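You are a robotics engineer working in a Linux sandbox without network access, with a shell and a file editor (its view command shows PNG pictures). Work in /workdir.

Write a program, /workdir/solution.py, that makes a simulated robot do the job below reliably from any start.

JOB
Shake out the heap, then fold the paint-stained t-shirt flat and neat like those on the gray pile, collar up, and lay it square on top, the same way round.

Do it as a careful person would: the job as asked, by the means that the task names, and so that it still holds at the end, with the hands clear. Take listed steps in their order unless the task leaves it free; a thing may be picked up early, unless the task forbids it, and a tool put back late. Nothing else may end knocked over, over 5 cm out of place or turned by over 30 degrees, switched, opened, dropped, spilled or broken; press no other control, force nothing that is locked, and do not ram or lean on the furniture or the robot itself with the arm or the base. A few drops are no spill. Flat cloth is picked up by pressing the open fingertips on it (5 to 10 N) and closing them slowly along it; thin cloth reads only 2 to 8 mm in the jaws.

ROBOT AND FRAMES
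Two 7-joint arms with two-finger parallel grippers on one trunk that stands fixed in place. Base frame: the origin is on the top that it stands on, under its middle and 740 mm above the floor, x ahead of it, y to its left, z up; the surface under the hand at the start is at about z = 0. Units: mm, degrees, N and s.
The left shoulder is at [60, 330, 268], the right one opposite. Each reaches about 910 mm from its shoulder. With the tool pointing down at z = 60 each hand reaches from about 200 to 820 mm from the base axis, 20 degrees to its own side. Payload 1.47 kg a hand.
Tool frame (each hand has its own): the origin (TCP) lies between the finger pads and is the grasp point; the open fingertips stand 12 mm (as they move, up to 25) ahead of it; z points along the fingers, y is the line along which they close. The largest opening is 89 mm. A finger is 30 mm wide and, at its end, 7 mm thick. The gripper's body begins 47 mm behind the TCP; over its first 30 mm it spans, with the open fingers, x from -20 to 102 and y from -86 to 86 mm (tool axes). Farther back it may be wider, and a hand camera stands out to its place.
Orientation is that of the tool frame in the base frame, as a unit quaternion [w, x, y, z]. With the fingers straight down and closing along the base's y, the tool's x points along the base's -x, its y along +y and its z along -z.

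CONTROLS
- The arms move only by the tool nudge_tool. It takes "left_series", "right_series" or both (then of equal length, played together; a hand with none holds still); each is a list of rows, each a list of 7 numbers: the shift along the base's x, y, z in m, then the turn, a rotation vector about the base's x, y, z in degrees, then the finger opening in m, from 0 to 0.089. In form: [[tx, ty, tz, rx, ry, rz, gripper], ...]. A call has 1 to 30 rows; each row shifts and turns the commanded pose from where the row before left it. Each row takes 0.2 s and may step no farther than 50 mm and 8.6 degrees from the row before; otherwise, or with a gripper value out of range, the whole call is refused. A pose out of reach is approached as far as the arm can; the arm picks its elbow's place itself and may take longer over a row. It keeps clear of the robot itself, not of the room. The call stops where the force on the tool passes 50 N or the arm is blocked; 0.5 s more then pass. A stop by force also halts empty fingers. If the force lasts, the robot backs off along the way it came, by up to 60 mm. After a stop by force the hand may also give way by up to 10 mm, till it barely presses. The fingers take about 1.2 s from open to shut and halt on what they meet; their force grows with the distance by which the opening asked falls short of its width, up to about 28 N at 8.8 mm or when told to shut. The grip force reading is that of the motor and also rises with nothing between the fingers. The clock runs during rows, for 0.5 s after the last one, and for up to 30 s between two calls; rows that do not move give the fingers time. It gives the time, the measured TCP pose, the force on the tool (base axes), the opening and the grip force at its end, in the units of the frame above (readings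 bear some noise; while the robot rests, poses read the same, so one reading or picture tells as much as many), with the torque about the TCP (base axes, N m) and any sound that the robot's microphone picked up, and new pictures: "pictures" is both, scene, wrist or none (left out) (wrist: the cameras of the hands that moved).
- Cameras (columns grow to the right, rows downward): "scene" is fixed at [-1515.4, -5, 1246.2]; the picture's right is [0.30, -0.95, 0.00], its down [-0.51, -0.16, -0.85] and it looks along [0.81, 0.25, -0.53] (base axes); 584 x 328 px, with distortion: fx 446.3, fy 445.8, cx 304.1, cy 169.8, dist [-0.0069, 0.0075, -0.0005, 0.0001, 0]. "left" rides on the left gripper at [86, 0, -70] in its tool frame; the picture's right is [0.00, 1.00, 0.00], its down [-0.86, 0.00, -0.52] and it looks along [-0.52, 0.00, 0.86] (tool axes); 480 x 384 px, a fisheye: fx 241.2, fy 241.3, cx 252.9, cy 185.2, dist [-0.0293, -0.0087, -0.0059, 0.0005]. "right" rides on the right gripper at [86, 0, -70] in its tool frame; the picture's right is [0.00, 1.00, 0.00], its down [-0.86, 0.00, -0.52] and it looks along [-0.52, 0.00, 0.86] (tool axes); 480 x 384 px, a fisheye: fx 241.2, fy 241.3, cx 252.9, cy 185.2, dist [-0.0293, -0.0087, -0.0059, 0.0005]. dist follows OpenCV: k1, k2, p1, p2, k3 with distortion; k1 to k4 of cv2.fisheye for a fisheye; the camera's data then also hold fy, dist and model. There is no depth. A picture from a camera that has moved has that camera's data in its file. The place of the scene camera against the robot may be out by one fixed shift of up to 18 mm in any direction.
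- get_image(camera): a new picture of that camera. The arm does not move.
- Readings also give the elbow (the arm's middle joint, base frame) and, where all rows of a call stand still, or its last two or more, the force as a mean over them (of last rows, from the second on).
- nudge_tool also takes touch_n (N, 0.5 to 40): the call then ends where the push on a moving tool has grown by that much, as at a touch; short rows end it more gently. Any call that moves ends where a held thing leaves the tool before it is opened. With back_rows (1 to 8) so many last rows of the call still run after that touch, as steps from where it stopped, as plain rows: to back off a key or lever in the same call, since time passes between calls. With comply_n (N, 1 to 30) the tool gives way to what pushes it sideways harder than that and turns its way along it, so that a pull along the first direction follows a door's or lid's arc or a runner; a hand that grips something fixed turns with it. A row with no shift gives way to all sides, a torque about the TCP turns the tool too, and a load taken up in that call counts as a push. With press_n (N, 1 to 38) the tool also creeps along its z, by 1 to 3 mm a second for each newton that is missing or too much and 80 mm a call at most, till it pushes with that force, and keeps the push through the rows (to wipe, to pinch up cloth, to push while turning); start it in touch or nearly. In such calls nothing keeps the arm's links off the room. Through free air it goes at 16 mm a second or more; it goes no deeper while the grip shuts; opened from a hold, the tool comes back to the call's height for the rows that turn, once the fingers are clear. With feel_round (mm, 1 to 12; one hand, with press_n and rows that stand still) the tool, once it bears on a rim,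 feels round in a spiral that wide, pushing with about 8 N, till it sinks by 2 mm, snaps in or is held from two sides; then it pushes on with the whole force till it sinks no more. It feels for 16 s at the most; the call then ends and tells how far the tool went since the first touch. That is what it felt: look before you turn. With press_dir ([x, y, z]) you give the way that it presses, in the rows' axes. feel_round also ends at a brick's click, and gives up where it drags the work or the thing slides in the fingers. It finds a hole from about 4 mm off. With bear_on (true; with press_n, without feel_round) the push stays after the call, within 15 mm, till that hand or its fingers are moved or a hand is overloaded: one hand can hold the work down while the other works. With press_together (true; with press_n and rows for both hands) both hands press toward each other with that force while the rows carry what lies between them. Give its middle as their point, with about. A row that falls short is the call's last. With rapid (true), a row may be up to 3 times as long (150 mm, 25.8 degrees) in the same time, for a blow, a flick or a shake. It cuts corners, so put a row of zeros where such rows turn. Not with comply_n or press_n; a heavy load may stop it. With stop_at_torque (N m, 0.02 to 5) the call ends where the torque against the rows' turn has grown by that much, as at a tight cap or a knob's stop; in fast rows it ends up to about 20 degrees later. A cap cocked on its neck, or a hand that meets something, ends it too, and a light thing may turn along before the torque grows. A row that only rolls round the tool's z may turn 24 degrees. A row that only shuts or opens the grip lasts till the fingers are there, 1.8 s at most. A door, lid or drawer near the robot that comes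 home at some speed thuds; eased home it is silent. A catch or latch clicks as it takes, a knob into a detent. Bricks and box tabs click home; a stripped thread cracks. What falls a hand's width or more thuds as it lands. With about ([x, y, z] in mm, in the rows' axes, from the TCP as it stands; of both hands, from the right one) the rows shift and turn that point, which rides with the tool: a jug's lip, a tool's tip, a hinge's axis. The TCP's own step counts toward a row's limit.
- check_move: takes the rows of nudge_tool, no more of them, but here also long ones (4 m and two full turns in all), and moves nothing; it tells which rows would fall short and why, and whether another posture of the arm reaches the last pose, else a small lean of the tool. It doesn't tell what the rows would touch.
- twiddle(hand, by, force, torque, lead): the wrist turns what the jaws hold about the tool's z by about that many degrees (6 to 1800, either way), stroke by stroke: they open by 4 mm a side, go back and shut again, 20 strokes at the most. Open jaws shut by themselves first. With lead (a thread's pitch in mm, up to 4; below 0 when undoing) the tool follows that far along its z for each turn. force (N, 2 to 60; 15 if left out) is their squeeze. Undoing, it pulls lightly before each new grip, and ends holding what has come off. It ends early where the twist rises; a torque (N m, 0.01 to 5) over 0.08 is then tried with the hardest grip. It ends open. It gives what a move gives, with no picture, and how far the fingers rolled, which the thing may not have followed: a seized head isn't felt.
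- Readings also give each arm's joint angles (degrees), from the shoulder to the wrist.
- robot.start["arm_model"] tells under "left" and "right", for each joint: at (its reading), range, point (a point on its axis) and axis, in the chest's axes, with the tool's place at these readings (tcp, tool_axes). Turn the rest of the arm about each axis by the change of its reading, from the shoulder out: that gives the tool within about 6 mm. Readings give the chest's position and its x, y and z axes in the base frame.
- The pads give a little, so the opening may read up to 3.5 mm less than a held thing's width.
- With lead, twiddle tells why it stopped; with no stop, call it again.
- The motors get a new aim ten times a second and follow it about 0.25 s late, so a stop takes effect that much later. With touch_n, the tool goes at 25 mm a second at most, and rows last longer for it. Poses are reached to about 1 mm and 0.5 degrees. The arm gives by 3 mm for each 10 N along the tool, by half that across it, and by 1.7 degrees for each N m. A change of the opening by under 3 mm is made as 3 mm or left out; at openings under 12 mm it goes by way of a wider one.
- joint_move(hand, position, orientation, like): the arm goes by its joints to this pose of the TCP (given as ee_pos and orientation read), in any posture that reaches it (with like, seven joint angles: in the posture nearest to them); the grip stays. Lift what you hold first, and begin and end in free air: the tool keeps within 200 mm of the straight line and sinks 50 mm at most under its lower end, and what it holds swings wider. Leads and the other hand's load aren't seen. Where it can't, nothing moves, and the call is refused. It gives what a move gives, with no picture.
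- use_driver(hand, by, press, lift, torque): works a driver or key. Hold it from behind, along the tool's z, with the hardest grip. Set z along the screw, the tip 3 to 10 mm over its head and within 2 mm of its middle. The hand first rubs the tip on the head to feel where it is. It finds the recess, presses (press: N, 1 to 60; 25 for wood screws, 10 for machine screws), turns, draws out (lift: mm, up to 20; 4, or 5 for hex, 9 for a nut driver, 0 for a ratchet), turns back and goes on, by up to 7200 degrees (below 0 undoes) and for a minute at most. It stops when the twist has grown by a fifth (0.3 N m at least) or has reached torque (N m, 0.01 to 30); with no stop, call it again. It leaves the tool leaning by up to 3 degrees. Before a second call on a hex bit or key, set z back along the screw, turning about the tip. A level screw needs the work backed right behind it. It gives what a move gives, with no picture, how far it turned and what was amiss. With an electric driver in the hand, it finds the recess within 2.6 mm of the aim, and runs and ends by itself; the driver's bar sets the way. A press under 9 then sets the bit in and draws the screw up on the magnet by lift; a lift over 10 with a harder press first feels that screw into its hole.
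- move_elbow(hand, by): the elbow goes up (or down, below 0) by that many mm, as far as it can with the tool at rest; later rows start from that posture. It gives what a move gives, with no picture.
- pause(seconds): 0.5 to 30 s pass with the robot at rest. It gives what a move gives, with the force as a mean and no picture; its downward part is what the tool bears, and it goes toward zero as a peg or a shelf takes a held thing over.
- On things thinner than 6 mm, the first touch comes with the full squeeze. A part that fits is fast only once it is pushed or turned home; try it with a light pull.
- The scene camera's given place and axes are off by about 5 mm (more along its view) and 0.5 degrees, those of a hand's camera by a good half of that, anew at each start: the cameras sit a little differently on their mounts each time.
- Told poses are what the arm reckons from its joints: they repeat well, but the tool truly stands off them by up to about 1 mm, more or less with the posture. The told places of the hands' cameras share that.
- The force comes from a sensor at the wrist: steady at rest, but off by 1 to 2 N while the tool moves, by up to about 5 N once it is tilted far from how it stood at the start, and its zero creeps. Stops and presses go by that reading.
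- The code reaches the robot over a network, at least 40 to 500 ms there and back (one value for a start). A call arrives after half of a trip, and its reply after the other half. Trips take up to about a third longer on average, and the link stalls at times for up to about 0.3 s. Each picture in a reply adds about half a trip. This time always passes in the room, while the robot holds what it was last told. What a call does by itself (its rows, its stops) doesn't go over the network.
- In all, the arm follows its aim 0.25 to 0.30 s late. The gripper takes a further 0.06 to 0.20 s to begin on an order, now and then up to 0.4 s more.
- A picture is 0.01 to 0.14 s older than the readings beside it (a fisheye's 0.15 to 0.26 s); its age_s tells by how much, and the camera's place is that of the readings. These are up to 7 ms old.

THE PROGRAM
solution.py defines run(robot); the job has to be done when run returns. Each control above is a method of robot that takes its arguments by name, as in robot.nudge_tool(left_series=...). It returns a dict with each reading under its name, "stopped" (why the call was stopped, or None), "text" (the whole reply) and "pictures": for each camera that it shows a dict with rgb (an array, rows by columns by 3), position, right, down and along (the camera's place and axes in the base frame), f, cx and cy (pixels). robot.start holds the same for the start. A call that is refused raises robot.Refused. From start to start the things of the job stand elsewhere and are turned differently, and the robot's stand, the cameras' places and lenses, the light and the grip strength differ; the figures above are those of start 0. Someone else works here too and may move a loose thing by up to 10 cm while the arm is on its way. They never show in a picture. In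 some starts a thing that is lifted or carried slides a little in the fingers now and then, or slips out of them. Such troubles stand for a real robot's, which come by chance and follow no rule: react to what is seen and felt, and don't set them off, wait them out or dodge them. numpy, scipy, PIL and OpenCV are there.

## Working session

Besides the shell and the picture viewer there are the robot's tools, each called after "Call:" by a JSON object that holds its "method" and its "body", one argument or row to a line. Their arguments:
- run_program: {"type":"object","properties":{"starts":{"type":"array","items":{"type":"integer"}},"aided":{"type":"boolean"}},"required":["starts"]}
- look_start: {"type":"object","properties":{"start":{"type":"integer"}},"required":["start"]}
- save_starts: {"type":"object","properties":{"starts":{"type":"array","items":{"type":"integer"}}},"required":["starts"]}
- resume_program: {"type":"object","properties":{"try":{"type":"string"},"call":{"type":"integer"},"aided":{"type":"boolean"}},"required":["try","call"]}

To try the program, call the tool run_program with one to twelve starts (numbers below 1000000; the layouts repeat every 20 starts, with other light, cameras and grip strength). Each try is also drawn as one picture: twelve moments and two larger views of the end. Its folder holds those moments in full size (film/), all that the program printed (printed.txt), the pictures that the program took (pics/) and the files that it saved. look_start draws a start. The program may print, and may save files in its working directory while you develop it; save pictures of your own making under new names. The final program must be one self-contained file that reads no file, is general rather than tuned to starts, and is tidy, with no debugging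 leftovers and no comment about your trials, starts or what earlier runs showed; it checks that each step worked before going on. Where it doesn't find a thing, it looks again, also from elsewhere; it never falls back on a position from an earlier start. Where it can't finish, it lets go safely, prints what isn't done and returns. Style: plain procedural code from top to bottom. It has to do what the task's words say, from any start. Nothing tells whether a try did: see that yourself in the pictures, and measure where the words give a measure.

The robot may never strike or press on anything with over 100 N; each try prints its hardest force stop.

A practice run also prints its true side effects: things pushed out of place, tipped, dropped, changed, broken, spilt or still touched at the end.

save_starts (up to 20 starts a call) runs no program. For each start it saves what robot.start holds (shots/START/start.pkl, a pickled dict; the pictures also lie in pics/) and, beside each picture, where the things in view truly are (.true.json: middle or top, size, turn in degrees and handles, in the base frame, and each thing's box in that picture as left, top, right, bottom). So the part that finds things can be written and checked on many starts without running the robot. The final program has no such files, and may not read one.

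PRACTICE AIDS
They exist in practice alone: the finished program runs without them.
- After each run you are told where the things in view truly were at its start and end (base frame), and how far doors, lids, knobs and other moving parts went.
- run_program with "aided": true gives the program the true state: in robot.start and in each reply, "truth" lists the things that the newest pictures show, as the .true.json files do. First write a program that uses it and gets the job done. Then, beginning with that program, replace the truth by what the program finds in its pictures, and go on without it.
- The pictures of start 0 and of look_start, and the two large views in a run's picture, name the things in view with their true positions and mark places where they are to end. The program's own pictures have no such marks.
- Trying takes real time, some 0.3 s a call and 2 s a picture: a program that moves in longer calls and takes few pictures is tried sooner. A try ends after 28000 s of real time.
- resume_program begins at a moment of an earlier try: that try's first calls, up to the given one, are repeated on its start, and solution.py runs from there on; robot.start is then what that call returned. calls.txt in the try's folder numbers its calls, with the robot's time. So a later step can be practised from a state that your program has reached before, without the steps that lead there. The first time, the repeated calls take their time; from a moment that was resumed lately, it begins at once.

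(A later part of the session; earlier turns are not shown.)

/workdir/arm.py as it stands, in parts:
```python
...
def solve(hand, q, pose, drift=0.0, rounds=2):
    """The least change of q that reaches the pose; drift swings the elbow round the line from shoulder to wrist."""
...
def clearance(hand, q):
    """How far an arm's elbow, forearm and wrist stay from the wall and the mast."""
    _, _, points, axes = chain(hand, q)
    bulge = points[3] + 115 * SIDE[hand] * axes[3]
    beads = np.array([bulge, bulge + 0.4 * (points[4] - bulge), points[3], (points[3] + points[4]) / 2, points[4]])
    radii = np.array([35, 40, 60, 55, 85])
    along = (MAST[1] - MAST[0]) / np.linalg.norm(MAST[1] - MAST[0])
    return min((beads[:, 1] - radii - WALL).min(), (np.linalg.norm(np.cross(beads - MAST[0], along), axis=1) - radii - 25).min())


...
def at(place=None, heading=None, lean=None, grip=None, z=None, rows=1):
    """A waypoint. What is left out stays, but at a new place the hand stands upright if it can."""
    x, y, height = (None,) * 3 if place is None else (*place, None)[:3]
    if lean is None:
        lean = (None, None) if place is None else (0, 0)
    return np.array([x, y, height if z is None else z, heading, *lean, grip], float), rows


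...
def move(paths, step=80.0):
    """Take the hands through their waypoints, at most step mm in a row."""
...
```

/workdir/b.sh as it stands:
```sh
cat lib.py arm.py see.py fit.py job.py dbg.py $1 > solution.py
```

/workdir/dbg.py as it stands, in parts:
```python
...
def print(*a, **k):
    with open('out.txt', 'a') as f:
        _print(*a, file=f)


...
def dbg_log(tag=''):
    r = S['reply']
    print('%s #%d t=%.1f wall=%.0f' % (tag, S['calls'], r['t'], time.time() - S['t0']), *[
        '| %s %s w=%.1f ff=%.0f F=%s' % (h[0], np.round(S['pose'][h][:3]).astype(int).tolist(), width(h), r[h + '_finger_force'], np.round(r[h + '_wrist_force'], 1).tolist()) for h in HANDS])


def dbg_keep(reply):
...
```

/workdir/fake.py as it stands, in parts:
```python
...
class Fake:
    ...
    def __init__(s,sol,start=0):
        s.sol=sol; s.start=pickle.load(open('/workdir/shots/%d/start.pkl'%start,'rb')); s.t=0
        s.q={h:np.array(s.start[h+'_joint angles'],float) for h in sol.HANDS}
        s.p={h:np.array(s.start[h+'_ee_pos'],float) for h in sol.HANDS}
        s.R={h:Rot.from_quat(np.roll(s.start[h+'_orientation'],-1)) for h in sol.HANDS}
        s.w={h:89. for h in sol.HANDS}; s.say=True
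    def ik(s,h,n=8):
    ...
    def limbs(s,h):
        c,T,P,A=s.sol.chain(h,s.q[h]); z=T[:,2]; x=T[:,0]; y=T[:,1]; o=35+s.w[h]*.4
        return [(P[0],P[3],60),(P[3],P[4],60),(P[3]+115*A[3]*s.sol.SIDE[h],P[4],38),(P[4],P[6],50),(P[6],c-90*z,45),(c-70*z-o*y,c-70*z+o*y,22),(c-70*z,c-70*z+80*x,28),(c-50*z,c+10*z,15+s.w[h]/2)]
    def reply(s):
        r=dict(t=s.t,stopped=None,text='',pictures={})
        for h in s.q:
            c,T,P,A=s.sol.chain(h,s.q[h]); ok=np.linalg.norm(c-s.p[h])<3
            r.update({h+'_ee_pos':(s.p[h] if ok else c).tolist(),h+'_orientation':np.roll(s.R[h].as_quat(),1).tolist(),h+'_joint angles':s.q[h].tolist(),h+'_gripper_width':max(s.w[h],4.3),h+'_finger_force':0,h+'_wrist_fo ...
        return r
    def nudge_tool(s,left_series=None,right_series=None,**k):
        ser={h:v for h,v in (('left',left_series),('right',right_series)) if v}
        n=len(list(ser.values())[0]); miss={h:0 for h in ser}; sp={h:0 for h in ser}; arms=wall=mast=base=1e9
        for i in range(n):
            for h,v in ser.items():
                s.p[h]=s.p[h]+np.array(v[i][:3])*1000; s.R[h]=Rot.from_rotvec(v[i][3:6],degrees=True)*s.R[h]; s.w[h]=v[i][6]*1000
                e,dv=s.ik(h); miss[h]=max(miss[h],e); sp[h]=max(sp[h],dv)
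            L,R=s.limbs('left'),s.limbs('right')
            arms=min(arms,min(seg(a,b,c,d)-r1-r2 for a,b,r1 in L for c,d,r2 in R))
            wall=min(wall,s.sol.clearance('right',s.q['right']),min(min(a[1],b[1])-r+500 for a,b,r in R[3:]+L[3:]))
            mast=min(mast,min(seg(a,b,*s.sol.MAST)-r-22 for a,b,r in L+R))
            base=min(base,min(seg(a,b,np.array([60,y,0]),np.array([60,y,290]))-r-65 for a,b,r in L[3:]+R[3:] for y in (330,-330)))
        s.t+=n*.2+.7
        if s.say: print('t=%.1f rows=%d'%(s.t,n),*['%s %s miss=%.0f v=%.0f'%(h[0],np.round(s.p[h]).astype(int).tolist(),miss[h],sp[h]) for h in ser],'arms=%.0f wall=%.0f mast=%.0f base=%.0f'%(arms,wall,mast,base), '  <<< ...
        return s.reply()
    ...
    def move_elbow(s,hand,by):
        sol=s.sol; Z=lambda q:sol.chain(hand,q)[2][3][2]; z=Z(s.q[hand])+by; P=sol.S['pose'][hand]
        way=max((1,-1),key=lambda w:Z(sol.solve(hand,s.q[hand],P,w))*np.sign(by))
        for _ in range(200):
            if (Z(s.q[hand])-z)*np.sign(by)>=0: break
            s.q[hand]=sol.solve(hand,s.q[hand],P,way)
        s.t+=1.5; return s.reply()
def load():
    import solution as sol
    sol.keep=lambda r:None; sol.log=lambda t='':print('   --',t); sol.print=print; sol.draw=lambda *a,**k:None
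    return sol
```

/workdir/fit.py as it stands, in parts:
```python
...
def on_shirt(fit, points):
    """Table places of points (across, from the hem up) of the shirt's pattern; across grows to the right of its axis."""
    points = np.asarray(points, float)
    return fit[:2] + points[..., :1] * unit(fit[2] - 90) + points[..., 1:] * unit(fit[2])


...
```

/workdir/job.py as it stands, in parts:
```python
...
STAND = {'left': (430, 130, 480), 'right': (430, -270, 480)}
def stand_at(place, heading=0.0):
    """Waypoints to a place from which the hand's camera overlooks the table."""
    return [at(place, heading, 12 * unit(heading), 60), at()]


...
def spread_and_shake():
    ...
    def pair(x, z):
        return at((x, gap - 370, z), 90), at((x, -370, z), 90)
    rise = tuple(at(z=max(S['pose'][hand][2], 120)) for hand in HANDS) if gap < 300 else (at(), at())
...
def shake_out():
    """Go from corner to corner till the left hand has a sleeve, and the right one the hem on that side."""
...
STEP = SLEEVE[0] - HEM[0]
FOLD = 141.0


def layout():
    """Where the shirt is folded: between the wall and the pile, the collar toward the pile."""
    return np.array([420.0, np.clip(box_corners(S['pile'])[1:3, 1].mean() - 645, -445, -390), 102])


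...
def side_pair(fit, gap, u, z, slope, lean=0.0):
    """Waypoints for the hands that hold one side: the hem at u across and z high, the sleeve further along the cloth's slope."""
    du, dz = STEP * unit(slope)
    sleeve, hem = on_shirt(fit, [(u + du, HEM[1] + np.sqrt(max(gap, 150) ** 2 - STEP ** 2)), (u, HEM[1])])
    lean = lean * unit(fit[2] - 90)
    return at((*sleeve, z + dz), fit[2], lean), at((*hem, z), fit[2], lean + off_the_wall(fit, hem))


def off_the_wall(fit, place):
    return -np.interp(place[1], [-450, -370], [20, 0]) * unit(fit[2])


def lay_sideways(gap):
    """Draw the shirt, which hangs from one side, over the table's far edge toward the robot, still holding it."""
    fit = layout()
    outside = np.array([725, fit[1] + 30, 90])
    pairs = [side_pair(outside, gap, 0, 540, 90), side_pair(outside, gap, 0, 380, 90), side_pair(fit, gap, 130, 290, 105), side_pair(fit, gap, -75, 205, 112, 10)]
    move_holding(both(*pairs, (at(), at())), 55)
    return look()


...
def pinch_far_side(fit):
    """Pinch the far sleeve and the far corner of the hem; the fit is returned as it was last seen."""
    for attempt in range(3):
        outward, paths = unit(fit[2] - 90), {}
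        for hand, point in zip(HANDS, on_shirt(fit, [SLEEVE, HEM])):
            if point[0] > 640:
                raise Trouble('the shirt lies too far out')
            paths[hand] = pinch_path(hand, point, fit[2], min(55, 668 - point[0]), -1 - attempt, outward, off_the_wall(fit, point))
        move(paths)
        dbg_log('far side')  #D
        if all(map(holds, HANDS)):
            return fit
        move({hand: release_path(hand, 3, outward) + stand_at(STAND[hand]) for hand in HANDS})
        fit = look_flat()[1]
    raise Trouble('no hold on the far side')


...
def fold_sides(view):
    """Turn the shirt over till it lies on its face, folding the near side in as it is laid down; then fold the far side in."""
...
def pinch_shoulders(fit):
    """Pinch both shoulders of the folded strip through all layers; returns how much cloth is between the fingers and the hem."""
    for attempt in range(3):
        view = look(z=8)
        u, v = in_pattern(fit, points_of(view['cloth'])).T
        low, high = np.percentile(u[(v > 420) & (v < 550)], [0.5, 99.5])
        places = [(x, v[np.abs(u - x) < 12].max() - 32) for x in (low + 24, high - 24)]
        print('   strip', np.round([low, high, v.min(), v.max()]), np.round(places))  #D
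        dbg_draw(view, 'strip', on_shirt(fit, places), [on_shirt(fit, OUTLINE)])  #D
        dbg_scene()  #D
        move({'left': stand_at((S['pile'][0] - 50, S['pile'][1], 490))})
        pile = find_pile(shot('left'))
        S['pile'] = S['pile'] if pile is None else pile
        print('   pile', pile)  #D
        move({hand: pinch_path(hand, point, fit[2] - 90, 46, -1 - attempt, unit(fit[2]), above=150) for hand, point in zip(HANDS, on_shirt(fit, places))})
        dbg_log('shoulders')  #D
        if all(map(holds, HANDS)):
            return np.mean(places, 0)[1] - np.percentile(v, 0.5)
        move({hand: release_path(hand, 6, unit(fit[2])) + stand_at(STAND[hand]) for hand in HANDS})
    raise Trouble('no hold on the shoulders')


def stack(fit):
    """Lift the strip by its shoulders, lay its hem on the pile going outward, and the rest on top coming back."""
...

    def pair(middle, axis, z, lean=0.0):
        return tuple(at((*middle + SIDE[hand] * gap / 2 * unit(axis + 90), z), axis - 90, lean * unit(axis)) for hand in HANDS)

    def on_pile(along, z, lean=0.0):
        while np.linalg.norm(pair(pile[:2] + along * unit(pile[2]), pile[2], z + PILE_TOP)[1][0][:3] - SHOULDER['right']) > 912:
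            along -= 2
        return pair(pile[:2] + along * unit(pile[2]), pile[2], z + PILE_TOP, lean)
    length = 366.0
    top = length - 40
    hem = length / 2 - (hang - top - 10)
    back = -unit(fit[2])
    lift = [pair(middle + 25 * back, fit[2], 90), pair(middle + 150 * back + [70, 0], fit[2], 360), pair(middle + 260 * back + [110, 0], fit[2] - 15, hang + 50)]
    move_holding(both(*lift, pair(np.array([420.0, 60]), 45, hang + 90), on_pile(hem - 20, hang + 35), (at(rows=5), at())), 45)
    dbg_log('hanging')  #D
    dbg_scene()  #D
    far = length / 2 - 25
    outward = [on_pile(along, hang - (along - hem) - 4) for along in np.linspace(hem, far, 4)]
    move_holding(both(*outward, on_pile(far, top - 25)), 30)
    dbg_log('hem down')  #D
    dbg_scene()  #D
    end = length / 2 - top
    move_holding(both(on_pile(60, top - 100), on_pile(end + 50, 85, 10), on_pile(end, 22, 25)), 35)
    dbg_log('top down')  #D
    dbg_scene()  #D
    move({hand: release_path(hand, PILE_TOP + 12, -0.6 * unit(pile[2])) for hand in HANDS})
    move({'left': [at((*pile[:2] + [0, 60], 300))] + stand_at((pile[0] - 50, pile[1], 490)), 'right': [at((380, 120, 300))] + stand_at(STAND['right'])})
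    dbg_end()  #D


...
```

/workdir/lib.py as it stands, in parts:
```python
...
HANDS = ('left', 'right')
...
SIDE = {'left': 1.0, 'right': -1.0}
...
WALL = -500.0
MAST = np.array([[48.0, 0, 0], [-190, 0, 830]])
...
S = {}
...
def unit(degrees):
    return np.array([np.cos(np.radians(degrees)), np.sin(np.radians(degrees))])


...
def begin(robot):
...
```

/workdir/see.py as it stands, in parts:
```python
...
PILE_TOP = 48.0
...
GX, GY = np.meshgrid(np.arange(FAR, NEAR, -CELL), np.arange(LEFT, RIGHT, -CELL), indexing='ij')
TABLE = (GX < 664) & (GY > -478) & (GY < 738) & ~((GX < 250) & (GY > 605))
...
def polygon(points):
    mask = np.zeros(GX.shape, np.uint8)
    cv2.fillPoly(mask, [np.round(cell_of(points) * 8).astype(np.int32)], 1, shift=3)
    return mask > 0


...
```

```bash
cd /workdir; cat > dry.py <<'E'


def dry_setup(script, pile=None, lifted=0):
    """Scripted perception, for runs without cloth."""
    global look, holds, ribs, fit_shirt, stains, dbg_draw, dbg_scene, dbg_end, near_edge, pinch_path, find_pile, shot, tip_of
    real_tip, real_pinch = tip_of, pinch_path
    it = {k: iter(v) for k, v in script.items()}
    def look(hands=HANDS, z=3):
        fit = layout()
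        cloth = polygon(on_shirt(fit, [(-141, 0), (141, 0), (141, 585), (90, 600), (-90, 600), (-141, 585)]))
        return dict(cloth=cloth, known=TABLE, image=np.zeros(GX.shape + (3,), np.float32))
    def tip_of(hand, cloth, direction, inset):
        p = np.array(next(it['tips']), float)
        return real_tip(hand, polygon([p, p - 150 * unit(direction + 35), p - 150 * unit(direction - 35)]), direction, inset)
    holds = lambda hand: True
    ribs = lambda view, zone: next(it['ribs'])
    fit_shirt = lambda view, zone, angles: (layout(), 0 if abs(angles[0] - 100) < 60 else 9000)
    stains = lambda view: next(it['stains']) if sys._getframe(1).f_lineno == FACE_LINE else 0
    dbg_draw = dbg_scene = lambda *a, **k: None
    dbg_end = lambda: dbg_log('done')
    near_edge = lambda view, fit: np.full(8, -141.0)
    def pinch_path(hand, point, heading, opening=60.0, level=0.0, *a, **k):
        return real_pinch(hand, point, heading, opening, level + (lifted if np.hypot(point[0] - 230, point[1] - 40) < 200 else 0), *a, **k)
    if pile is not None:
        find_pile, shot = (lambda pic: np.array(pile, float)), (lambda hand: None)
        S['pile'] = np.array(pile, float)


import sys
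FACE_LINE = next(i + 1 for i, l in enumerate(open(__file__)) if l.strip().startswith('face_up = ' + 'stains'))
E
python - <<'E'
s=open('/workdir/fake.py').read()
s=s.replace("arms=wall=mast=base=1e9","arms=wall=mast=base=cramp=j7=1e9")
s=s.replace("            L,R=s.limbs('left'),s.limbs('right')\n","            L,R=s.limbs('left'),s.limbs('right')\n            cramp=min(cramp,*[np.linalg.norm(l[0][0]-l[1][1]) for l in (L,R)]); j7=min(j7,*[175-abs(s.q[h][6]) for h in s.q])\n")
s=s.replace("base=%.0f'%(arms,wall,mast,base)","base=%.0f cramp=%.0f j7=%.0f'%(arms,wall,mast,base,cramp,j7)").replace("min(arms,wall,mast,base)<10","min(arms,wall,mast,base,cramp-145,j7+7)<10")
s=s.replace("h+'_wrist_force':[0,0,0]","h+'_wrist_force':[0,max(0,0.2*(np.linalg.norm(s.p['left']-s.p['right'])-s.taut)),0]").replace("s.say=True","s.say=True; s.taut=470")
s=s.replace("sol.keep=lambda r:None; sol.log=lambda t='':print('   --',t); sol.print=print; sol.draw=lambda *a,**k:None","sol.dbg_keep=lambda r:None; sol.dbg_log=lambda t='':print('   --',t); sol.print=print")
open('/workdir/fake.py','w').write(s)
E
cat > f2.py <<'E'
import fake, numpy as np, sys, json
sol=fake.load(); S=sol.S; st=int(sys.argv[1])
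F=fake.Fake(sol,st)
T=json.load(open('shots/%d/pics/000_scene.true.json'%st))['things']; t=max((t for t in T if 'folded' in t['name']),key=lambda t:t['centre'][2])
sol.begin(F); print(S['pose'])
sol.dry_setup(dict(tips=[(360,60),(440,-70),(440,-100),(590,-230),(620,180)],ribs=[45,0,102]+[102]*9,stains=[900,0]),[*t['centre'][:2],t['yaw']-90,366,286])
sol.move({'left': sol.stand_at((400,330,490)), 'right': sol.stand_at((400, -100, 490))})
if len(sys.argv)>2:
    F.say=False
tauts=iter([650,600,450]); sp=sol.spread_and_shake
def sp2(): F.taut=next(tauts); sp()
sol.spread_and_shake=sp2
fit=sol.fold_sides(sol.shake_out()) if len(sys.argv)<3 else sol.layout()
F.say=True
sol.stack(fit)
E
sh b.sh dry.py; python f2.py 10
```

```text
{'left': array([ 3.80324063e+02,  2.62724063e+02,  3.21268469e+02, -1.80000000e+02,
        1.14591483e-01,  1.14591483e-01,  8.89000000e+01]), 'right': array([383.6       , -79.        , 300.06842105, 180.        ,
         0.        ,   0.        ,  88.9       ])}
t=3.5 rows=14 l [396, 330, 510] miss=0 v=12 r [396, -100, 510] miss=0 v=14 arms=168 wall=28 mast=259 base=192 cramp=418 j7=48 
t=4.6 rows=2 l [396, 250, 510] miss=0 v=9 r [396, -140, 510] miss=0 v=5 arms=228 wall=30 mast=259 base=296 cramp=518 j7=146 
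   swivel right 3 [-7. 47.] [-1. -2. -3.] err 0.0
t=7.8 rows=5 l [396, 100, 510] miss=0 v=4 r [487, -350, 635] miss=0 v=8 arms=245 wall=47 mast=223 base=305 cramp=524 j7=138 
t=11.7 rows=16 l [334, 60, 25] miss=0 v=15 arms=332 wall=47 mast=224 base=194 cramp=309 j7=142 
   -- pinched
t=15.0 rows=13 l [438, 72, 835] miss=0 v=16 arms=291 wall=47 mast=240 base=197 cramp=316 j7=165 
t=17.5 rows=9 l [438, 72, 835] miss=0 v=18 arms=268 wall=47 mast=240 base=388 cramp=522 j7=156 
t=20.4 rows=11 l [445, -293, 113] miss=0 v=12 arms=127 wall=47 mast=206 base=236 cramp=509 j7=163 
t=24.1 rows=15 l [400, 330, 500] miss=0 v=12 r [426, -160, 500] miss=0 v=6 arms=205 wall=47 mast=205 base=236 cramp=524 j7=156 
t=28.0 rows=16 r [442, -96, 25] miss=0 v=12 arms=322 wall=62 mast=234 base=258 cramp=374 j7=153 
   -- pinched
t=31.3 rows=13 r [438, -72, 835] miss=0 v=14 arms=275 wall=59 mast=224 base=260 cramp=379 j7=152 
t=33.8 rows=9 r [438, -72, 835] miss=0 v=26 arms=339 wall=40 mast=223 base=284 cramp=494 j7=146 
t=36.7 rows=11 l [396, 101, 510] miss=0 v=6 r [480, -340, 370] miss=0 v=12 arms=302 wall=28 mast=226 base=284 cramp=490 j7=160 
t=40.8 rows=17 l [442, -126, 25] miss=0 v=11 arms=140 wall=35 mast=239 base=287 cramp=490 j7=164 
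   -- pinched
t=44.9 rows=17 l [582, 41, 691] miss=0 v=11 r [580, -368, 694] miss=0 v=10 arms=219 wall=22 mast=240 base=311 cramp=489 j7=54 
t=45.8 rows=1 l [580, 83, 692] miss=0 v=10 arms=327 wall=30 mast=259 base=440 cramp=575 j7=60 
   -- gap 443 pull 0.0
t=46.7 rows=1 l [580, 126, 693] miss=0 v=4 arms=366 wall=30 mast=259 base=440 cramp=574 j7=63 
   -- gap 488 pull 0.0
t=47.6 rows=1 l [580, 169, 693] miss=0 v=3 arms=403 wall=30 mast=259 base=440 cramp=575 j7=67 
   -- gap 533 pull 0.0
t=48.5 rows=1 l [580, 212, 694] miss=0 v=4 arms=440 wall=30 mast=259 base=440 cramp=575 j7=70 
   -- gap 578 pull 0.0
t=49.4 rows=1 l [580, 256, 694] miss=0 v=5 arms=481 wall=30 mast=259 base=439 cramp=574 j7=75 
   -- gap 623 pull 0.0
t=50.3 rows=1 l [580, 300, 694] miss=0 v=4 arms=517 wall=30 mast=259 base=440 cramp=575 j7=79 
   -- gap 668 pull 3.6
t=51.2 rows=1 l [580, 290, 694] miss=0 v=1 arms=507 wall=30 mast=259 base=440 cramp=575 j7=78 
t=53.7 rows=9 l [580, 290, 694] miss=0 v=27 r [580, -368, 694] miss=0 v=27 arms=507 wall=30 mast=248 base=356 cramp=489 j7=74 
   swivel right 7 [ 8. 48.] [-0. -1. -1. -2. -3. -5. -7.] err 0.0
t=58.3 rows=12 l [296, 288, 265] miss=0 v=16 r [326, -370, 265] miss=0 v=28 arms=369 wall=38 mast=42 base=110 cramp=259 j7=44 
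   turn ('left', 0)
t=62.0 rows=15 l [444, -16, 499] miss=0 v=13 r [326, -370, 175] miss=0 v=8 arms=272 wall=37 mast=41 base=51 cramp=182 j7=42 
t=65.9 rows=16 l [557, -223, 28] miss=0 v=12 arms=137 wall=41 mast=45 base=91 cramp=219 j7=42 
   -- pinched
t=70.0 rows=17 l [582, -56, 687] miss=0 v=13 r [580, -368, 694] miss=0 v=14 arms=126 wall=41 mast=45 base=91 cramp=219 j7=42 
t=70.9 rows=1 l [580, -14, 689] miss=0 v=16 arms=232 wall=91 mast=224 base=441 cramp=573 j7=50 
   -- gap 344 pull 0.0
t=71.8 rows=1 l [580, 29, 691] miss=0 v=7 arms=274 wall=91 mast=224 base=442 cramp=575 j7=50 
   -- gap 389 pull 0.0
t=72.7 rows=1 l [581, 74, 691] miss=0 v=6 arms=318 wall=91 mast=224 base=439 cramp=572 j7=56 
   -- gap 434 pull 0.0
t=73.6 rows=1 l [579, 115, 692] miss=0 v=14 arms=348 wall=91 mast=224 base=442 cramp=575 j7=53 
   -- gap 479 pull 0.0
t=74.5 rows=1 l [579, 157, 693] miss=0 v=5 arms=381 wall=91 mast=224 base=443 cramp=577 j7=55 
   -- gap 524 pull 0.0
t=75.4 rows=1 l [580, 204, 694] miss=0 v=8 arms=435 wall=91 mast=224 base=440 cramp=574 j7=62 
   -- gap 569 pull 0.0
t=76.3 rows=1 l [580, 247, 694] miss=0 v=3 arms=471 wall=91 mast=224 base=441 cramp=575 j7=63 
   -- gap 614 pull 3.1
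t=77.2 rows=1 l [580, 240, 694] miss=0 v=1 arms=464 wall=91 mast=224 base=442 cramp=576 j7=63 
t=79.7 rows=9 l [580, 240, 694] miss=0 v=26 r [580, -368, 694] miss=0 v=26 arms=464 wall=91 mast=165 base=361 cramp=494 j7=53 
   swivel right 1 [-141.   47.] [-7.] err 0.0
t=84.3 rows=12 l [296, 236, 265] miss=0 v=22 r [326, -370, 265] miss=0 v=28 arms=370 wall=37 mast=41 base=127 cramp=274 j7=38 
   turn ('right', 50)
t=87.6 rows=13 l [296, 236, 175] miss=0 v=8 r [446, -111, 500] miss=0 v=21 arms=306 wall=28 mast=35 base=75 cramp=205 j7=36 
t=91.7 rows=17 r [597, 154, 28] miss=0 v=8 arms=106 wall=72 mast=75 base=75 cramp=205 j7=36 
   -- pinched
t=95.4 rows=15 l [580, -24, 689] miss=0 v=14 r [580, -368, 694] miss=0 v=12 arms=91 wall=69 mast=73 base=75 cramp=205 j7=35 
t=96.3 rows=1 l [582, 23, 690] miss=0 v=16 arms=267 wall=93 mast=217 base=441 cramp=574 j7=52 
   -- gap 379 pull 0.0
t=97.2 rows=1 l [581, 64, 691] miss=0 v=14 arms=309 wall=93 mast=217 base=441 cramp=574 j7=52 
   -- gap 424 pull 0.0
t=98.1 rows=1 l [580, 108, 692] miss=0 v=5 arms=351 wall=93 mast=217 base=441 cramp=574 j7=52 
   -- gap 469 pull 5.2
t=99.0 rows=1 l [580, 91, 692] miss=0 v=2 arms=335 wall=93 mast=217 base=440 cramp=573 j7=52 
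t=101.5 rows=9 l [580, 91, 692] miss=0 v=25 r [580, -368, 694] miss=0 v=26 arms=329 wall=93 mast=157 base=364 cramp=496 j7=42 
t=106.0 rows=19 l [212, 44, 312] miss=0 v=11 r [337, -380, 230] miss=0 v=13 arms=97 wall=15 mast=18 base=140 cramp=273 j7=0   <<<<
   held fit [ 420. -390.  102.] 0 9000
   stains held 0
   swivel right 3 [-1. 64.] [28. 23. 18.] err 0.0
t=110.4 rows=11 l [330, 69, 40] miss=0 v=13 r [335, -380, 40] miss=0 v=17 arms=183 wall=64 mast=67 base=67 cramp=188 j7=2   <<<<
   -- folded
t=114.3 rows=16 l [426, 130, 500] miss=0 v=12 r [426, -270, 500] miss=0 v=31 arms=238 wall=82 mast=118 base=193 cramp=333 j7=60 
   flat fit [ 420. -390.  102.] 0 stains 0
   edge [-141. -141. -141. -141. -141. -141. -141. -141.] exact False face up True
t=118.8 rows=19 l [599, 141, 24] miss=0 v=12 r [606, -324, 24] miss=0 v=17 arms=221 wall=121 mast=124 base=317 cramp=477 j7=45 
   -- far side
t=121.7 rows=11 l [580, 132, 720] miss=0 v=23 r [582, -334, 638] miss=0 v=22 arms=233 wall=61 mast=211 base=343 cramp=464 j7=46 
t=123.4 rows=5 l [580, 132, 720] miss=0 v=22 r [582, -334, 638] miss=0 v=23 arms=330 wall=103 mast=175 base=372 cramp=505 j7=60 
   swivel right 1 [-145.   61.] [-7.] err 0.0
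t=129.2 rows=18 l [210, 58, 312] miss=0 v=32 r [337, -380, 230] miss=0 v=28 arms=160 wall=60 mast=63 base=130 cramp=261 j7=34 
   held fit [ 420. -390.  102.] 0 layout [ 420. -390.  102.]
   stains held 0
t=132.1 rows=11 l [327, 83, 40] miss=0 v=20 r [335, -380, 40] miss=0 v=15 arms=160 wall=59 mast=62 base=68 cramp=189 j7=34 
   -- folded
t=136.0 rows=16 l [426, 130, 500] miss=0 v=24 r [426, -270, 500] miss=0 v=27 arms=236 wall=89 mast=117 base=193 cramp=333 j7=58 
   flat fit [ 420. -390.  102.] 0 stains 0
   edge [-141. -141. -141. -141. -141. -141. -141. -141.] exact True face up False
t=140.5 rows=19 l [599, 141, 24] miss=0 v=22 r [606, -324, 24] miss=0 v=17 arms=251 wall=121 mast=124 base=317 cramp=477 j7=30 
   -- far side
t=143.8 rows=13 l [312, 80, 40] miss=0 v=18 r [494, -348, 40] miss=31 v=28 arms=271 wall=35 mast=97 base=120 cramp=237 j7=3   <<<<
   -- folded
   swivel right 3 [ 1. 38.] [ -6.  -3. -10.] err 51.0
t=149.2 rows=16 l [426, 130, 500] miss=0 v=39 r [426, -270, 500] miss=0 v=19 arms=4 wall=29 mast=37 base=114 cramp=230 j7=0   <<<<
   strip [-141.  140.   -1.  601.] [[-117.  563.]
 [ 116.  563.]]
t=151.1 rows=6 l [375, 507, 510] miss=0 v=13 arms=273 wall=119 mast=121 base=286 cramp=510 j7=136 
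   pile [429. 507.  16. 366. 286.]
   swivel right 5 [-5. 46.] [18. 18. 17. 15. 12.] err 0.0
t=157.1 rows=19 l [188, 134, 24] miss=0 v=15 r [417, 185, 24] miss=0 v=12 arms=-9 wall=45 mast=49 base=71 cramp=215 j7=144   <<<<
   -- shoulders
t=163.8 rows=30 l [325, 429, 667] miss=0 v=12 r [425, 212, 653] miss=0 v=8 arms=-42 wall=47 mast=31 base=104 cramp=221 j7=81   <<<<
t=166.3 rows=9 l [327, 591, 664] miss=0 v=8 r [390, 355, 643] miss=0 v=8 arms=100 wall=48 mast=55 base=260 cramp=569 j7=54 
   -- hanging
t=169.8 rows=14 l [500, 648, 374] miss=0 v=3 r [552, 405, 357] miss=0 v=6 arms=106 wall=48 mast=54 base=226 cramp=570 j7=55 
   -- hem down
   swivel right 9 [-38.  26.] [9. 7. 6. 6. 6. 6. 5. 5. 4.] err 0.0
t=174.4 rows=12 l [249, 578, 93] miss=0 v=18 r [313, 350, 92] miss=0 v=15 arms=28 wall=6 mast=11 base=34 cramp=193 j7=0   <<<<
   -- top down
   swivel right 3 [ 3. 55.] [14. 11.  9.] err 0.0
t=178.0 rows=7 l [215, 568, 201] miss=2 v=12 r [279, 341, 202] miss=0 v=6 arms=-5 wall=55 mast=52 base=34 cramp=190 j7=0   <<<<
   TIGHT right [-79.  11.] [289. 345. 181. -74.  27.  12.  36.] [ 430. -270.  480.    0.   12.    0.   60.]
   swivel right 4 [-79.  11.] [ -8. -11. -13. -16.] err 0.0
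t=182.4 rows=11 l [375, 507, 510] miss=0 v=18 r [426, -270, 500] miss=0 v=32 arms=7 wall=44 mast=39 base=102 cramp=267 j7=25   <<<<
   -- done
```

```bash
cd /workdir; python - <<'E'
s=open('job.py').read()
s=s.replace("return at((x, gap - 370, z), 90), at((x, -370, z), 90)","return at((x, gap - 370, z), 80), at((x, -370, z), 35)")
s=s.replace("FOLD = 141.0\n","FOLD = 141.0\nSKEW = {'left': 0.0, 'right': -32.0}\n")
s=s.replace("at((*hem, z), fit[2], lean + off_the_wall(fit, hem))","at((*hem, z), fit[2] + SKEW['right'], lean + off_the_wall(fit, hem))")
s=s.replace("paths[hand] = pinch_path(hand, point, fit[2], min(55, 668 - point[0]), -1 - attempt, outward, off_the_wall(fit, point))","paths[hand] = pinch_path(hand, point, fit[2] + SKEW[hand], min(55, 668 - point[0]), -1 - attempt, unit(fit[2] + SKEW[hand] - 90))")
s=s.replace("side_pair(fit, gap, -75, 205, 112, 10)","side_pair(fit, gap, -70, 212, 112, 12)")
s=s.replace("lift = [pair(middle + 25 * back, fit[2], 90), pair(middle + 150 * back + [70, 0], fit[2], 360), pair(middle + 260 * back + [110, 0], fit[2] - 15, hang + 50)]","lift = [pair(middle + 25 * back, fit[2], 90), pair(middle + 60 * back + [60, 0], fit[2] - 14, 340), pair(middle + 70 * back + [100, 0], 55, hang + 70)]")
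s=s.replace("pair(np.array([420.0, 60]), 45, hang + 90), on_pile(hem - 20, hang + 35)","pair(np.array([420.0, 230]), pile[2] + 10, hang + 90), on_pile(hem - 20, hang + 35)")
s=s.replace("on_pile(end + 50, 85, 10), on_pile(end, 22, 25))","on_pile(end + 45, 80), on_pile(end, 14))")
s=s.replace("    def pair(middle, axis, z, lean=0.0):\n        return tuple(at((*middle + SIDE[hand] * gap / 2 * unit(axis + 90), z), axis - 90, lean * unit(axis)) for hand in HANDS)","    def pair(middle, axis, z):\n        return tuple(at((*middle + SIDE[hand] * gap / 2 * unit(axis + 90), z), axis - 90) for hand in HANDS)")
s=s.replace("def on_pile(along, z, lean=0.0):","def on_pile(along, z):").replace("pile[2], z + PILE_TOP, lean)","pile[2], z + PILE_TOP)")
s=s.replace("        move({hand: pinch_path(hand, point, fit[2] - 90, 46,","        S['reply'] = S['robot'].move_elbow(hand='right', by=150)\n        dbg_keep(S['reply'])  #D\n        move({hand: pinch_path(hand, point, fit[2] - 90, 46,")
s=s.replace("'right': [at((380, 120, 300))] + stand_at(STAND['right'])","'right': [at((400, 120, 300), 0)] + stand_at(STAND['right'])")
open('job.py','w').write(s)
s=open('arm.py').read()
s=s.replace("""    return min((beads[:, 1] - radii - WALL).min(), (np.linalg.norm(np.cross(beads - MAST[0], along), axis=1) - radii - 25).min())""","""    room = np.minimum(beads[:, 1] - WALL, np.linalg.norm(np.cross(beads - MAST[0], along), axis=1) - 25) - radii
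    return min(room.min(), 2 * (S['arms'][hand]['range'][6, 1] - abs(q[6])))""")
s=s.replace('''stay from the wall and the mast."""''','''stay from the wall and the mast, and its last joint from its stop."""''')
open('arm.py','w').write(s)
s=open('fake.py').read()
s=s.replace("            if (Z(s.q[hand])-z)*np.sign(by)>=0: break\n            s.q[hand]=sol.solve(hand,s.q[hand],P,way)","            if (Z(s.q[hand])-z)*np.sign(by)>=0: break\n            n=sol.solve(hand,s.q[hand],P,way)\n            if (Z(n)-Z(s.q[hand]))*np.sign(by)<0: break\n            s.q[hand]=n")
open('fake.py','w').write(s)
E
sh b.sh dry.py; python f2.py 10 | tail -50 | cut -c1-170; for s in 8 2 3 13; do echo == $s; python f2.py $s x | cut -c1-170 | tail -16; done; python -c "
import pickle; print(pickle.load(open('shots/0/start.pkl','rb'))['arm_model']['right']['range'])"
```

```text
t=100.9 rows=9 l [580, 91, 692] miss=0 v=25 r [580, -368, 694] miss=0 v=26 arms=308 wall=87 mast=178 base=363 cramp=495 j7=59 
   swivel left 4 [ 3. 38.] [1. 0. 0. 0.] err 0.0
t=106.9 rows=19 l [217, 45, 319] miss=0 v=11 r [341, -379, 236] miss=0 v=13 arms=47 wall=57 mast=95 base=150 cramp=296 j7=19 
   held fit [ 420. -390.  102.] 0 9000
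   stains held 0
   swivel right 8 [ 5. 61.] [32. 34. 35. 34. 31. 27. 23. 18.] err 0.0
t=111.3 rows=11 l [330, 69, 40] miss=0 v=9 r [335, -380, 40] miss=0 v=16 arms=182 wall=62 mast=65 base=67 cramp=189 j7=21 
   -- folded
t=115.2 rows=16 l [426, 130, 500] miss=0 v=12 r [426, -270, 500] miss=0 v=31 arms=238 wall=85 mast=125 base=193 cramp=333 j7=54 
   flat fit [ 420. -390.  102.] 0 stains 0
   edge [-141. -141. -141. -141. -141. -141. -141. -141.] exact False face up True
t=119.7 rows=19 l [599, 141, 24] miss=0 v=11 r [606, -324, 24] miss=0 v=21 arms=251 wall=109 mast=132 base=316 cramp=473 j7=56 
   -- far side
   swivel right 1 [-54.  98.] [-16.] err 0.0
t=124.1 rows=11 l [580, 132, 720] miss=0 v=13 r [582, -334, 638] miss=0 v=14 arms=287 wall=100 mast=222 base=341 cramp=464 j7=49 
t=125.8 rows=5 l [580, 132, 720] miss=0 v=24 r [582, -334, 638] miss=0 v=23 arms=352 wall=106 mast=168 base=368 cramp=500 j7=68 
t=130.1 rows=18 l [214, 59, 319] miss=0 v=11 r [341, -379, 236] miss=0 v=38 arms=202 wall=69 mast=78 base=129 cramp=260 j7=15 
   held fit [ 420. -390.  102.] 0 layout [ 420. -390.  102.]
   stains held 0
t=133.0 rows=11 l [327, 83, 40] miss=0 v=9 r [335, -380, 40] miss=0 v=23 arms=202 wall=72 mast=76 base=66 cramp=187 j7=17 
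   -- folded
   swivel right 1 [-78.  97.] [-11.] err 0.0
t=138.4 rows=16 l [426, 130, 500] miss=0 v=12 r [426, -270, 500] miss=0 v=26 arms=238 wall=89 mast=123 base=193 cramp=333 j7=57 
   flat fit [ 420. -390.  102.] 0 stains 0
   edge [-141. -141. -141. -141. -141. -141. -141. -141.] exact True face up False
t=142.9 rows=19 l [599, 141, 24] miss=0 v=11 r [606, -324, 24] miss=0 v=19 arms=251 wall=110 mast=131 base=316 cramp=474 j7=61 
   -- far side
   swivel left 4 [ 0. 62.] [ -4.  -7. -10. -13.] err 0.0
   swivel right 3 [ 5. 41.] [-17. -21. -26.] err 0.0
t=149.2 rows=13 l [312, 80, 40] miss=0 v=29 r [494, -348, 40] miss=0 v=12 arms=147 wall=41 mast=90 base=123 cramp=241 j7=20 
   -- folded
t=153.1 rows=16 l [426, 130, 500] miss=0 v=37 r [426, -270, 500] miss=0 v=20 arms=120 wall=38 mast=37 base=117 cramp=233 j7=19 
   strip [-141.  140.   -1.  601.] [[-117.  563.]
 [ 116.  563.]]
t=155.0 rows=6 l [375, 507, 510] miss=0 v=13 arms=285 wall=119 mast=122 base=286 cramp=510 j7=140 
   pile [429. 507.  16. 366. 286.]
t=161.0 rows=19 l [188, 134, 24] miss=0 v=15 r [417, 185, 24] miss=0 v=13 arms=65 wall=16 mast=76 base=71 cramp=215 j7=118 
   -- shoulders
   swivel right 3 [ 0. 84.] [ -8. -11. -14.] err 0.0
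t=169.2 rows=30 l [327, 591, 664] miss=0 v=13 r [390, 355, 643] miss=0 v=16 arms=63 wall=84 mast=61 base=104 cramp=221 j7=51 
t=170.3 rows=2 l [327, 591, 664] miss=0 v=0 r [390, 355, 643] miss=0 v=0 arms=81 wall=136 mast=135 base=262 cramp=571 j7=51 
   -- hanging
t=173.8 rows=14 l [500, 648, 374] miss=0 v=4 r [552, 405, 357] miss=0 v=6 arms=87 wall=122 mast=126 base=226 cramp=570 j7=52 
   -- hem down
t=177.1 rows=13 l [259, 580, 87] miss=0 v=8 r [321, 348, 86] miss=0 v=9 arms=84 wall=50 mast=54 base=91 cramp=253 j7=45 
   -- top down
t=179.2 rows=7 l [225, 570, 194] miss=0 v=11 r [286, 338, 200] miss=0 v=5 arms=55 wall=45 mast=47 base=78 cramp=238 j7=39 
   swivel right 2 [-80.  26.] [-14. -16.] err 0.0
t=184.0 rows=13 l [375, 507, 510] miss=0 v=12 r [426, -270, 500] miss=0 v=29 arms=70 wall=43 mast=49 base=119 cramp=306 j7=43 
   -- done
== 8
   pile [402. 485. -19. 366. 286.]
t=10.8 rows=18 l [188, 134, 24] miss=0 v=15 r [417, 185, 24] miss=0 v=10 arms=59 wall=49 mast=106 base=69 cramp=198 j7=126 
   -- shoulders
   swivel right 2 [ 0. 40.] [ 1. -1.] err 0.0
t=19.0 rows=30 l [368, 607, 663] miss=0 v=14 r [297, 371, 643] miss=0 v=12 arms=63 wall=39 mast=114 base=88 cramp=206 j7=20 
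t=20.5 rows=4 l [368, 607, 663] miss=0 v=0 r [297, 371, 643] miss=0 v=0 arms=95 wall=39 mast=169 base=245 cramp=575 j7=20 
   -- hanging
t=24.4 rows=16 l [586, 543, 374] miss=0 v=3 r [502, 308, 365] miss=0 v=8 arms=99 wall=25 mast=174 base=260 cramp=571 j7=13 
   -- hem down
t=27.9 rows=14 l [305, 642, 87] miss=0 v=7 r [226, 410, 84] miss=0 v=3 arms=33 wall=32 mast=98 base=25 cramp=327 j7=15 
   -- top down
t=30.0 rows=7 l [271, 654, 194] miss=0 v=10 r [192, 420, 199] miss=0 v=5 arms=6 wall=30 mast=89 base=-1 cramp=323 j7=15   <<<<
   TIGHT right [-23.  10.] [195. 433. 180. -80.   8.  32.  36.] [ 430. -270.  480.    0.   12.    0.   60.]
   swivel right 2 [-23.  10.] [ 0. -1.] err 0.0
t=35.4 rows=16 l [348, 485, 510] miss=0 v=13 r [426, -270, 500] miss=0 v=16 arms=27 wall=11 mast=147 base=22 cramp=365 j7=21 
   -- done
== 2
 [ 116.  562.]]
t=4.6 rows=2 l [359, 337, 510] miss=0 v=6 arms=277 wall=59 mast=251 base=257 cramp=498 j7=145 
   pile [413. 337.   8. 366. 286.]
t=10.2 rows=17 l [188, 83, 24] miss=0 v=18 r [417, 129, 24] miss=0 v=11 arms=55 wall=49 mast=112 base=75 cramp=190 j7=121 
   -- shoulders
t=16.9 rows=30 l [330, 428, 663] miss=0 v=12 r [355, 196, 657] miss=0 v=9 arms=64 wall=40 mast=124 base=105 cramp=222 j7=28 
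t=18.0 rows=2 l [330, 428, 663] miss=0 v=0 r [355, 196, 657] miss=0 v=0 arms=80 wall=55 mast=232 base=372 cramp=574 j7=28 
   -- hanging
t=22.1 rows=17 l [553, 474, 374] miss=0 v=8 r [573, 231, 366] miss=0 v=5 arms=90 wall=61 mast=235 base=373 cramp=563 j7=31 
   -- hem down
t=25.6 rows=14 l [256, 434, 87] miss=0 v=10 r [288, 202, 87] miss=0 v=6 arms=81 wall=40 mast=190 base=64 cramp=186 j7=20 
   -- top down
t=27.7 rows=7 l [221, 429, 195] miss=0 v=12 r [252, 197, 194] miss=0 v=7 arms=84 wall=37 mast=179 base=62 cramp=187 j7=18 
   swivel right 1 [ 4. 25.] [-2.] err 0.0
t=32.5 rows=13 l [359, 337, 510] miss=0 v=14 r [426, -270, 500] miss=0 v=17 arms=90 wall=22 mast=207 base=84 cramp=255 j7=33 
   -- done
== 3
   strip [-141.  140.   -1.  601.] [[-117.  563.]
 [ 116.  563.]]
t=4.8 rows=3 l [359, 452, 510] miss=0 v=8 arms=330 wall=44 mast=259 base=277 cramp=508 j7=140 
   pile [413. 452.  20. 366. 286.]
t=10.6 rows=18 l [188, 134, 24] miss=0 v=16 r [417, 185, 24] miss=0 v=10 arms=55 wall=49 mast=125 base=71 cramp=188 j7=126 
   -- shoulders
t=17.3 rows=30 l [308, 528, 665] miss=0 v=14 r [384, 299, 649] miss=0 v=8 arms=63 wall=59 mast=134 base=78 cramp=196 j7=38 
   -- hanging
t=21.2 rows=16 l [520, 615, 374] miss=0 v=8 r [587, 377, 357] miss=0 v=7 arms=117 wall=81 mast=201 base=289 cramp=570 j7=41 
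   -- hem down
t=24.7 rows=14 l [239, 513, 87] miss=0 v=9 r [316, 291, 87] miss=0 v=11 arms=88 wall=66 mast=165 base=85 cramp=206 j7=33 
   -- top down
t=26.8 rows=7 l [205, 501, 194] miss=0 v=12 r [283, 279, 197] miss=0 v=6 arms=88 wall=62 mast=160 base=68 cramp=191 j7=31 
   swivel right 3 [-13.  42.] [-2. -3. -5.] err 0.0
t=31.6 rows=13 l [359, 452, 510] miss=0 v=13 r [426, -270, 500] miss=0 v=15 arms=112 wall=52 mast=218 base=118 cramp=269 j7=36 
   -- done
== 13
 [ 116.  562.]]
t=4.6 rows=2 l [386, 365, 510] miss=0 v=4 arms=303 wall=44 mast=259 base=281 cramp=510 j7=140 
   pile [440. 365.  14. 366. 286.]
t=10.2 rows=17 l [188, 109, 24] miss=0 v=17 r [417, 155, 24] miss=0 v=11 arms=53 wall=51 mast=128 base=68 cramp=183 j7=122 
   -- shoulders
t=16.9 rows=30 l [343, 451, 664] miss=0 v=11 r [395, 219, 655] miss=0 v=9 arms=66 wall=47 mast=137 base=82 cramp=200 j7=35 
t=17.8 rows=1 l [343, 451, 664] miss=0 v=0 r [395, 219, 655] miss=0 v=0 arms=96 wall=70 mast=239 base=395 cramp=576 j7=35 
   -- hanging
t=21.7 rows=16 l [564, 516, 374] miss=0 v=9 r [607, 273, 360] miss=0 v=7 arms=112 wall=77 mast=229 base=360 cramp=570 j7=39 
   -- hem down
t=25.2 rows=14 l [273, 444, 87] miss=0 v=10 r [329, 217, 87] miss=0 v=9 arms=81 wall=60 mast=204 base=71 cramp=193 j7=30 
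   -- top down
t=27.3 rows=7 l [238, 435, 194] miss=0 v=12 r [295, 209, 194] miss=0 v=6 arms=81 wall=56 mast=196 base=68 cramp=191 j7=28 
   swivel right 2 [ 3. 44.] [-2. -4.] err 0.0
t=32.1 rows=13 l [386, 365, 510] miss=0 v=14 r [426, -270, 500] miss=0 v=15 arms=91 wall=46 mast=234 base=101 cramp=260 j7=37 
   -- done
[[-175.0, 175.0], [-116.0, 118.0], [-175.0, 175.0], [-3.0, 181.0], [-175.0, 175.0], [-95.0, 178.0], [-175.0, 175.0]]
```

```bash
cd /workdir; ls -la; wc -l lib.py arm.py see.py fit.py job.py dbg.py; cat b.sh
```

```text
total 232
drwxr-xr-x  9 agent agent  4096 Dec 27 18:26 .
drwxr-xr-x 22 root  root   4096 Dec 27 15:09 ..
-rw-r--r--  1 agent agent  1096 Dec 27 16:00 a1.py
-rw-r--r--  1 agent agent  2818 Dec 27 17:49 act.py
-rw-r--r--  1 agent agent  8760 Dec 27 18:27 arm.py
-rw-r--r--  1 agent agent    63 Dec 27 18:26 b.sh
-rw-r--r--  1 agent agent  2552 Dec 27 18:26 dbg.py
-rw-r--r--  1 agent agent  1693 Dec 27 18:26 dry.py
-rw-r--r--  1 agent agent  5499 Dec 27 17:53 e.py
-rw-r--r--  1 agent agent  1717 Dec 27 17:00 e007.py
-rw-r--r--  1 agent agent  3786 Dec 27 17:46 e010.py
-rw-r--r--  1 agent agent   453 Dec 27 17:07 f1.py
-rw-r--r--  1 agent agent   770 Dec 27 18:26 f2.py
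-rw-r--r--  1 agent agent  4484 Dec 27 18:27 fake.py
-rw-r--r--  1 agent agent  2977 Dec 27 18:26 fit.py
-rw-r--r--  1 agent agent 17498 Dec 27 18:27 job.py
-rw-r--r--  1 agent agent  2244 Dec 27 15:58 kin.py
-rw-r--r--  1 agent agent  3897 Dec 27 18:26 lib.py
-rw-r--r--  1 agent agent  4125 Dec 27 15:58 lib0.py
-rw-r--r--  1 agent agent   496 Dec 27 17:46 mkstate.py
-rw-r--r--  1 agent agent   774 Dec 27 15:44 mont.py
-rw-r--r--  1 agent agent  2751 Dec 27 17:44 off.py
drwxr-xr-x  2 agent agent  4096 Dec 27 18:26 old
drwxr-xr-x  2 agent agent  4096 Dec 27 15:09 pics
drwxr-xr-x 36 agent agent  4096 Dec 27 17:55 runs
-rw-r--r--  1 agent agent  7907 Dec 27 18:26 see.py
drwxr-xr-x 22 agent agent  4096 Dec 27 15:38 shots
-rw-r--r--  1 agent agent 45284 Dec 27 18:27 solution.py
drwxr-xr-x  3 agent agent  4096 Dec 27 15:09 start0
-rw-r--r--  1 agent agent  2655 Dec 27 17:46 state.py
-rw-r--r--  1 agent agent   810 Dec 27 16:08 t1.py
-rw-r--r--  1 agent agent   526 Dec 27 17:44 t2.py
-rw-r--r--  1 agent agent  1551 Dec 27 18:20 t3.py
-rw-r--r--  1 agent agent  1571 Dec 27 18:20 t4.py
drwxr-xr-x  2 agent agent  4096 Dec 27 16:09 tmp
drwxr-xr-x  2 agent agent  4096 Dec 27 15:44 v
-rw-r--r--  1 agent agent  1844 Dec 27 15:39 vis.py
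  106 lib.py
  179 arm.py
  170 see.py
   57 fit.py
  381 job.py
   63 dbg.py
  956 total
cat lib.py arm.py see.py fit.py job.py dbg.py $1 > solution.py
```

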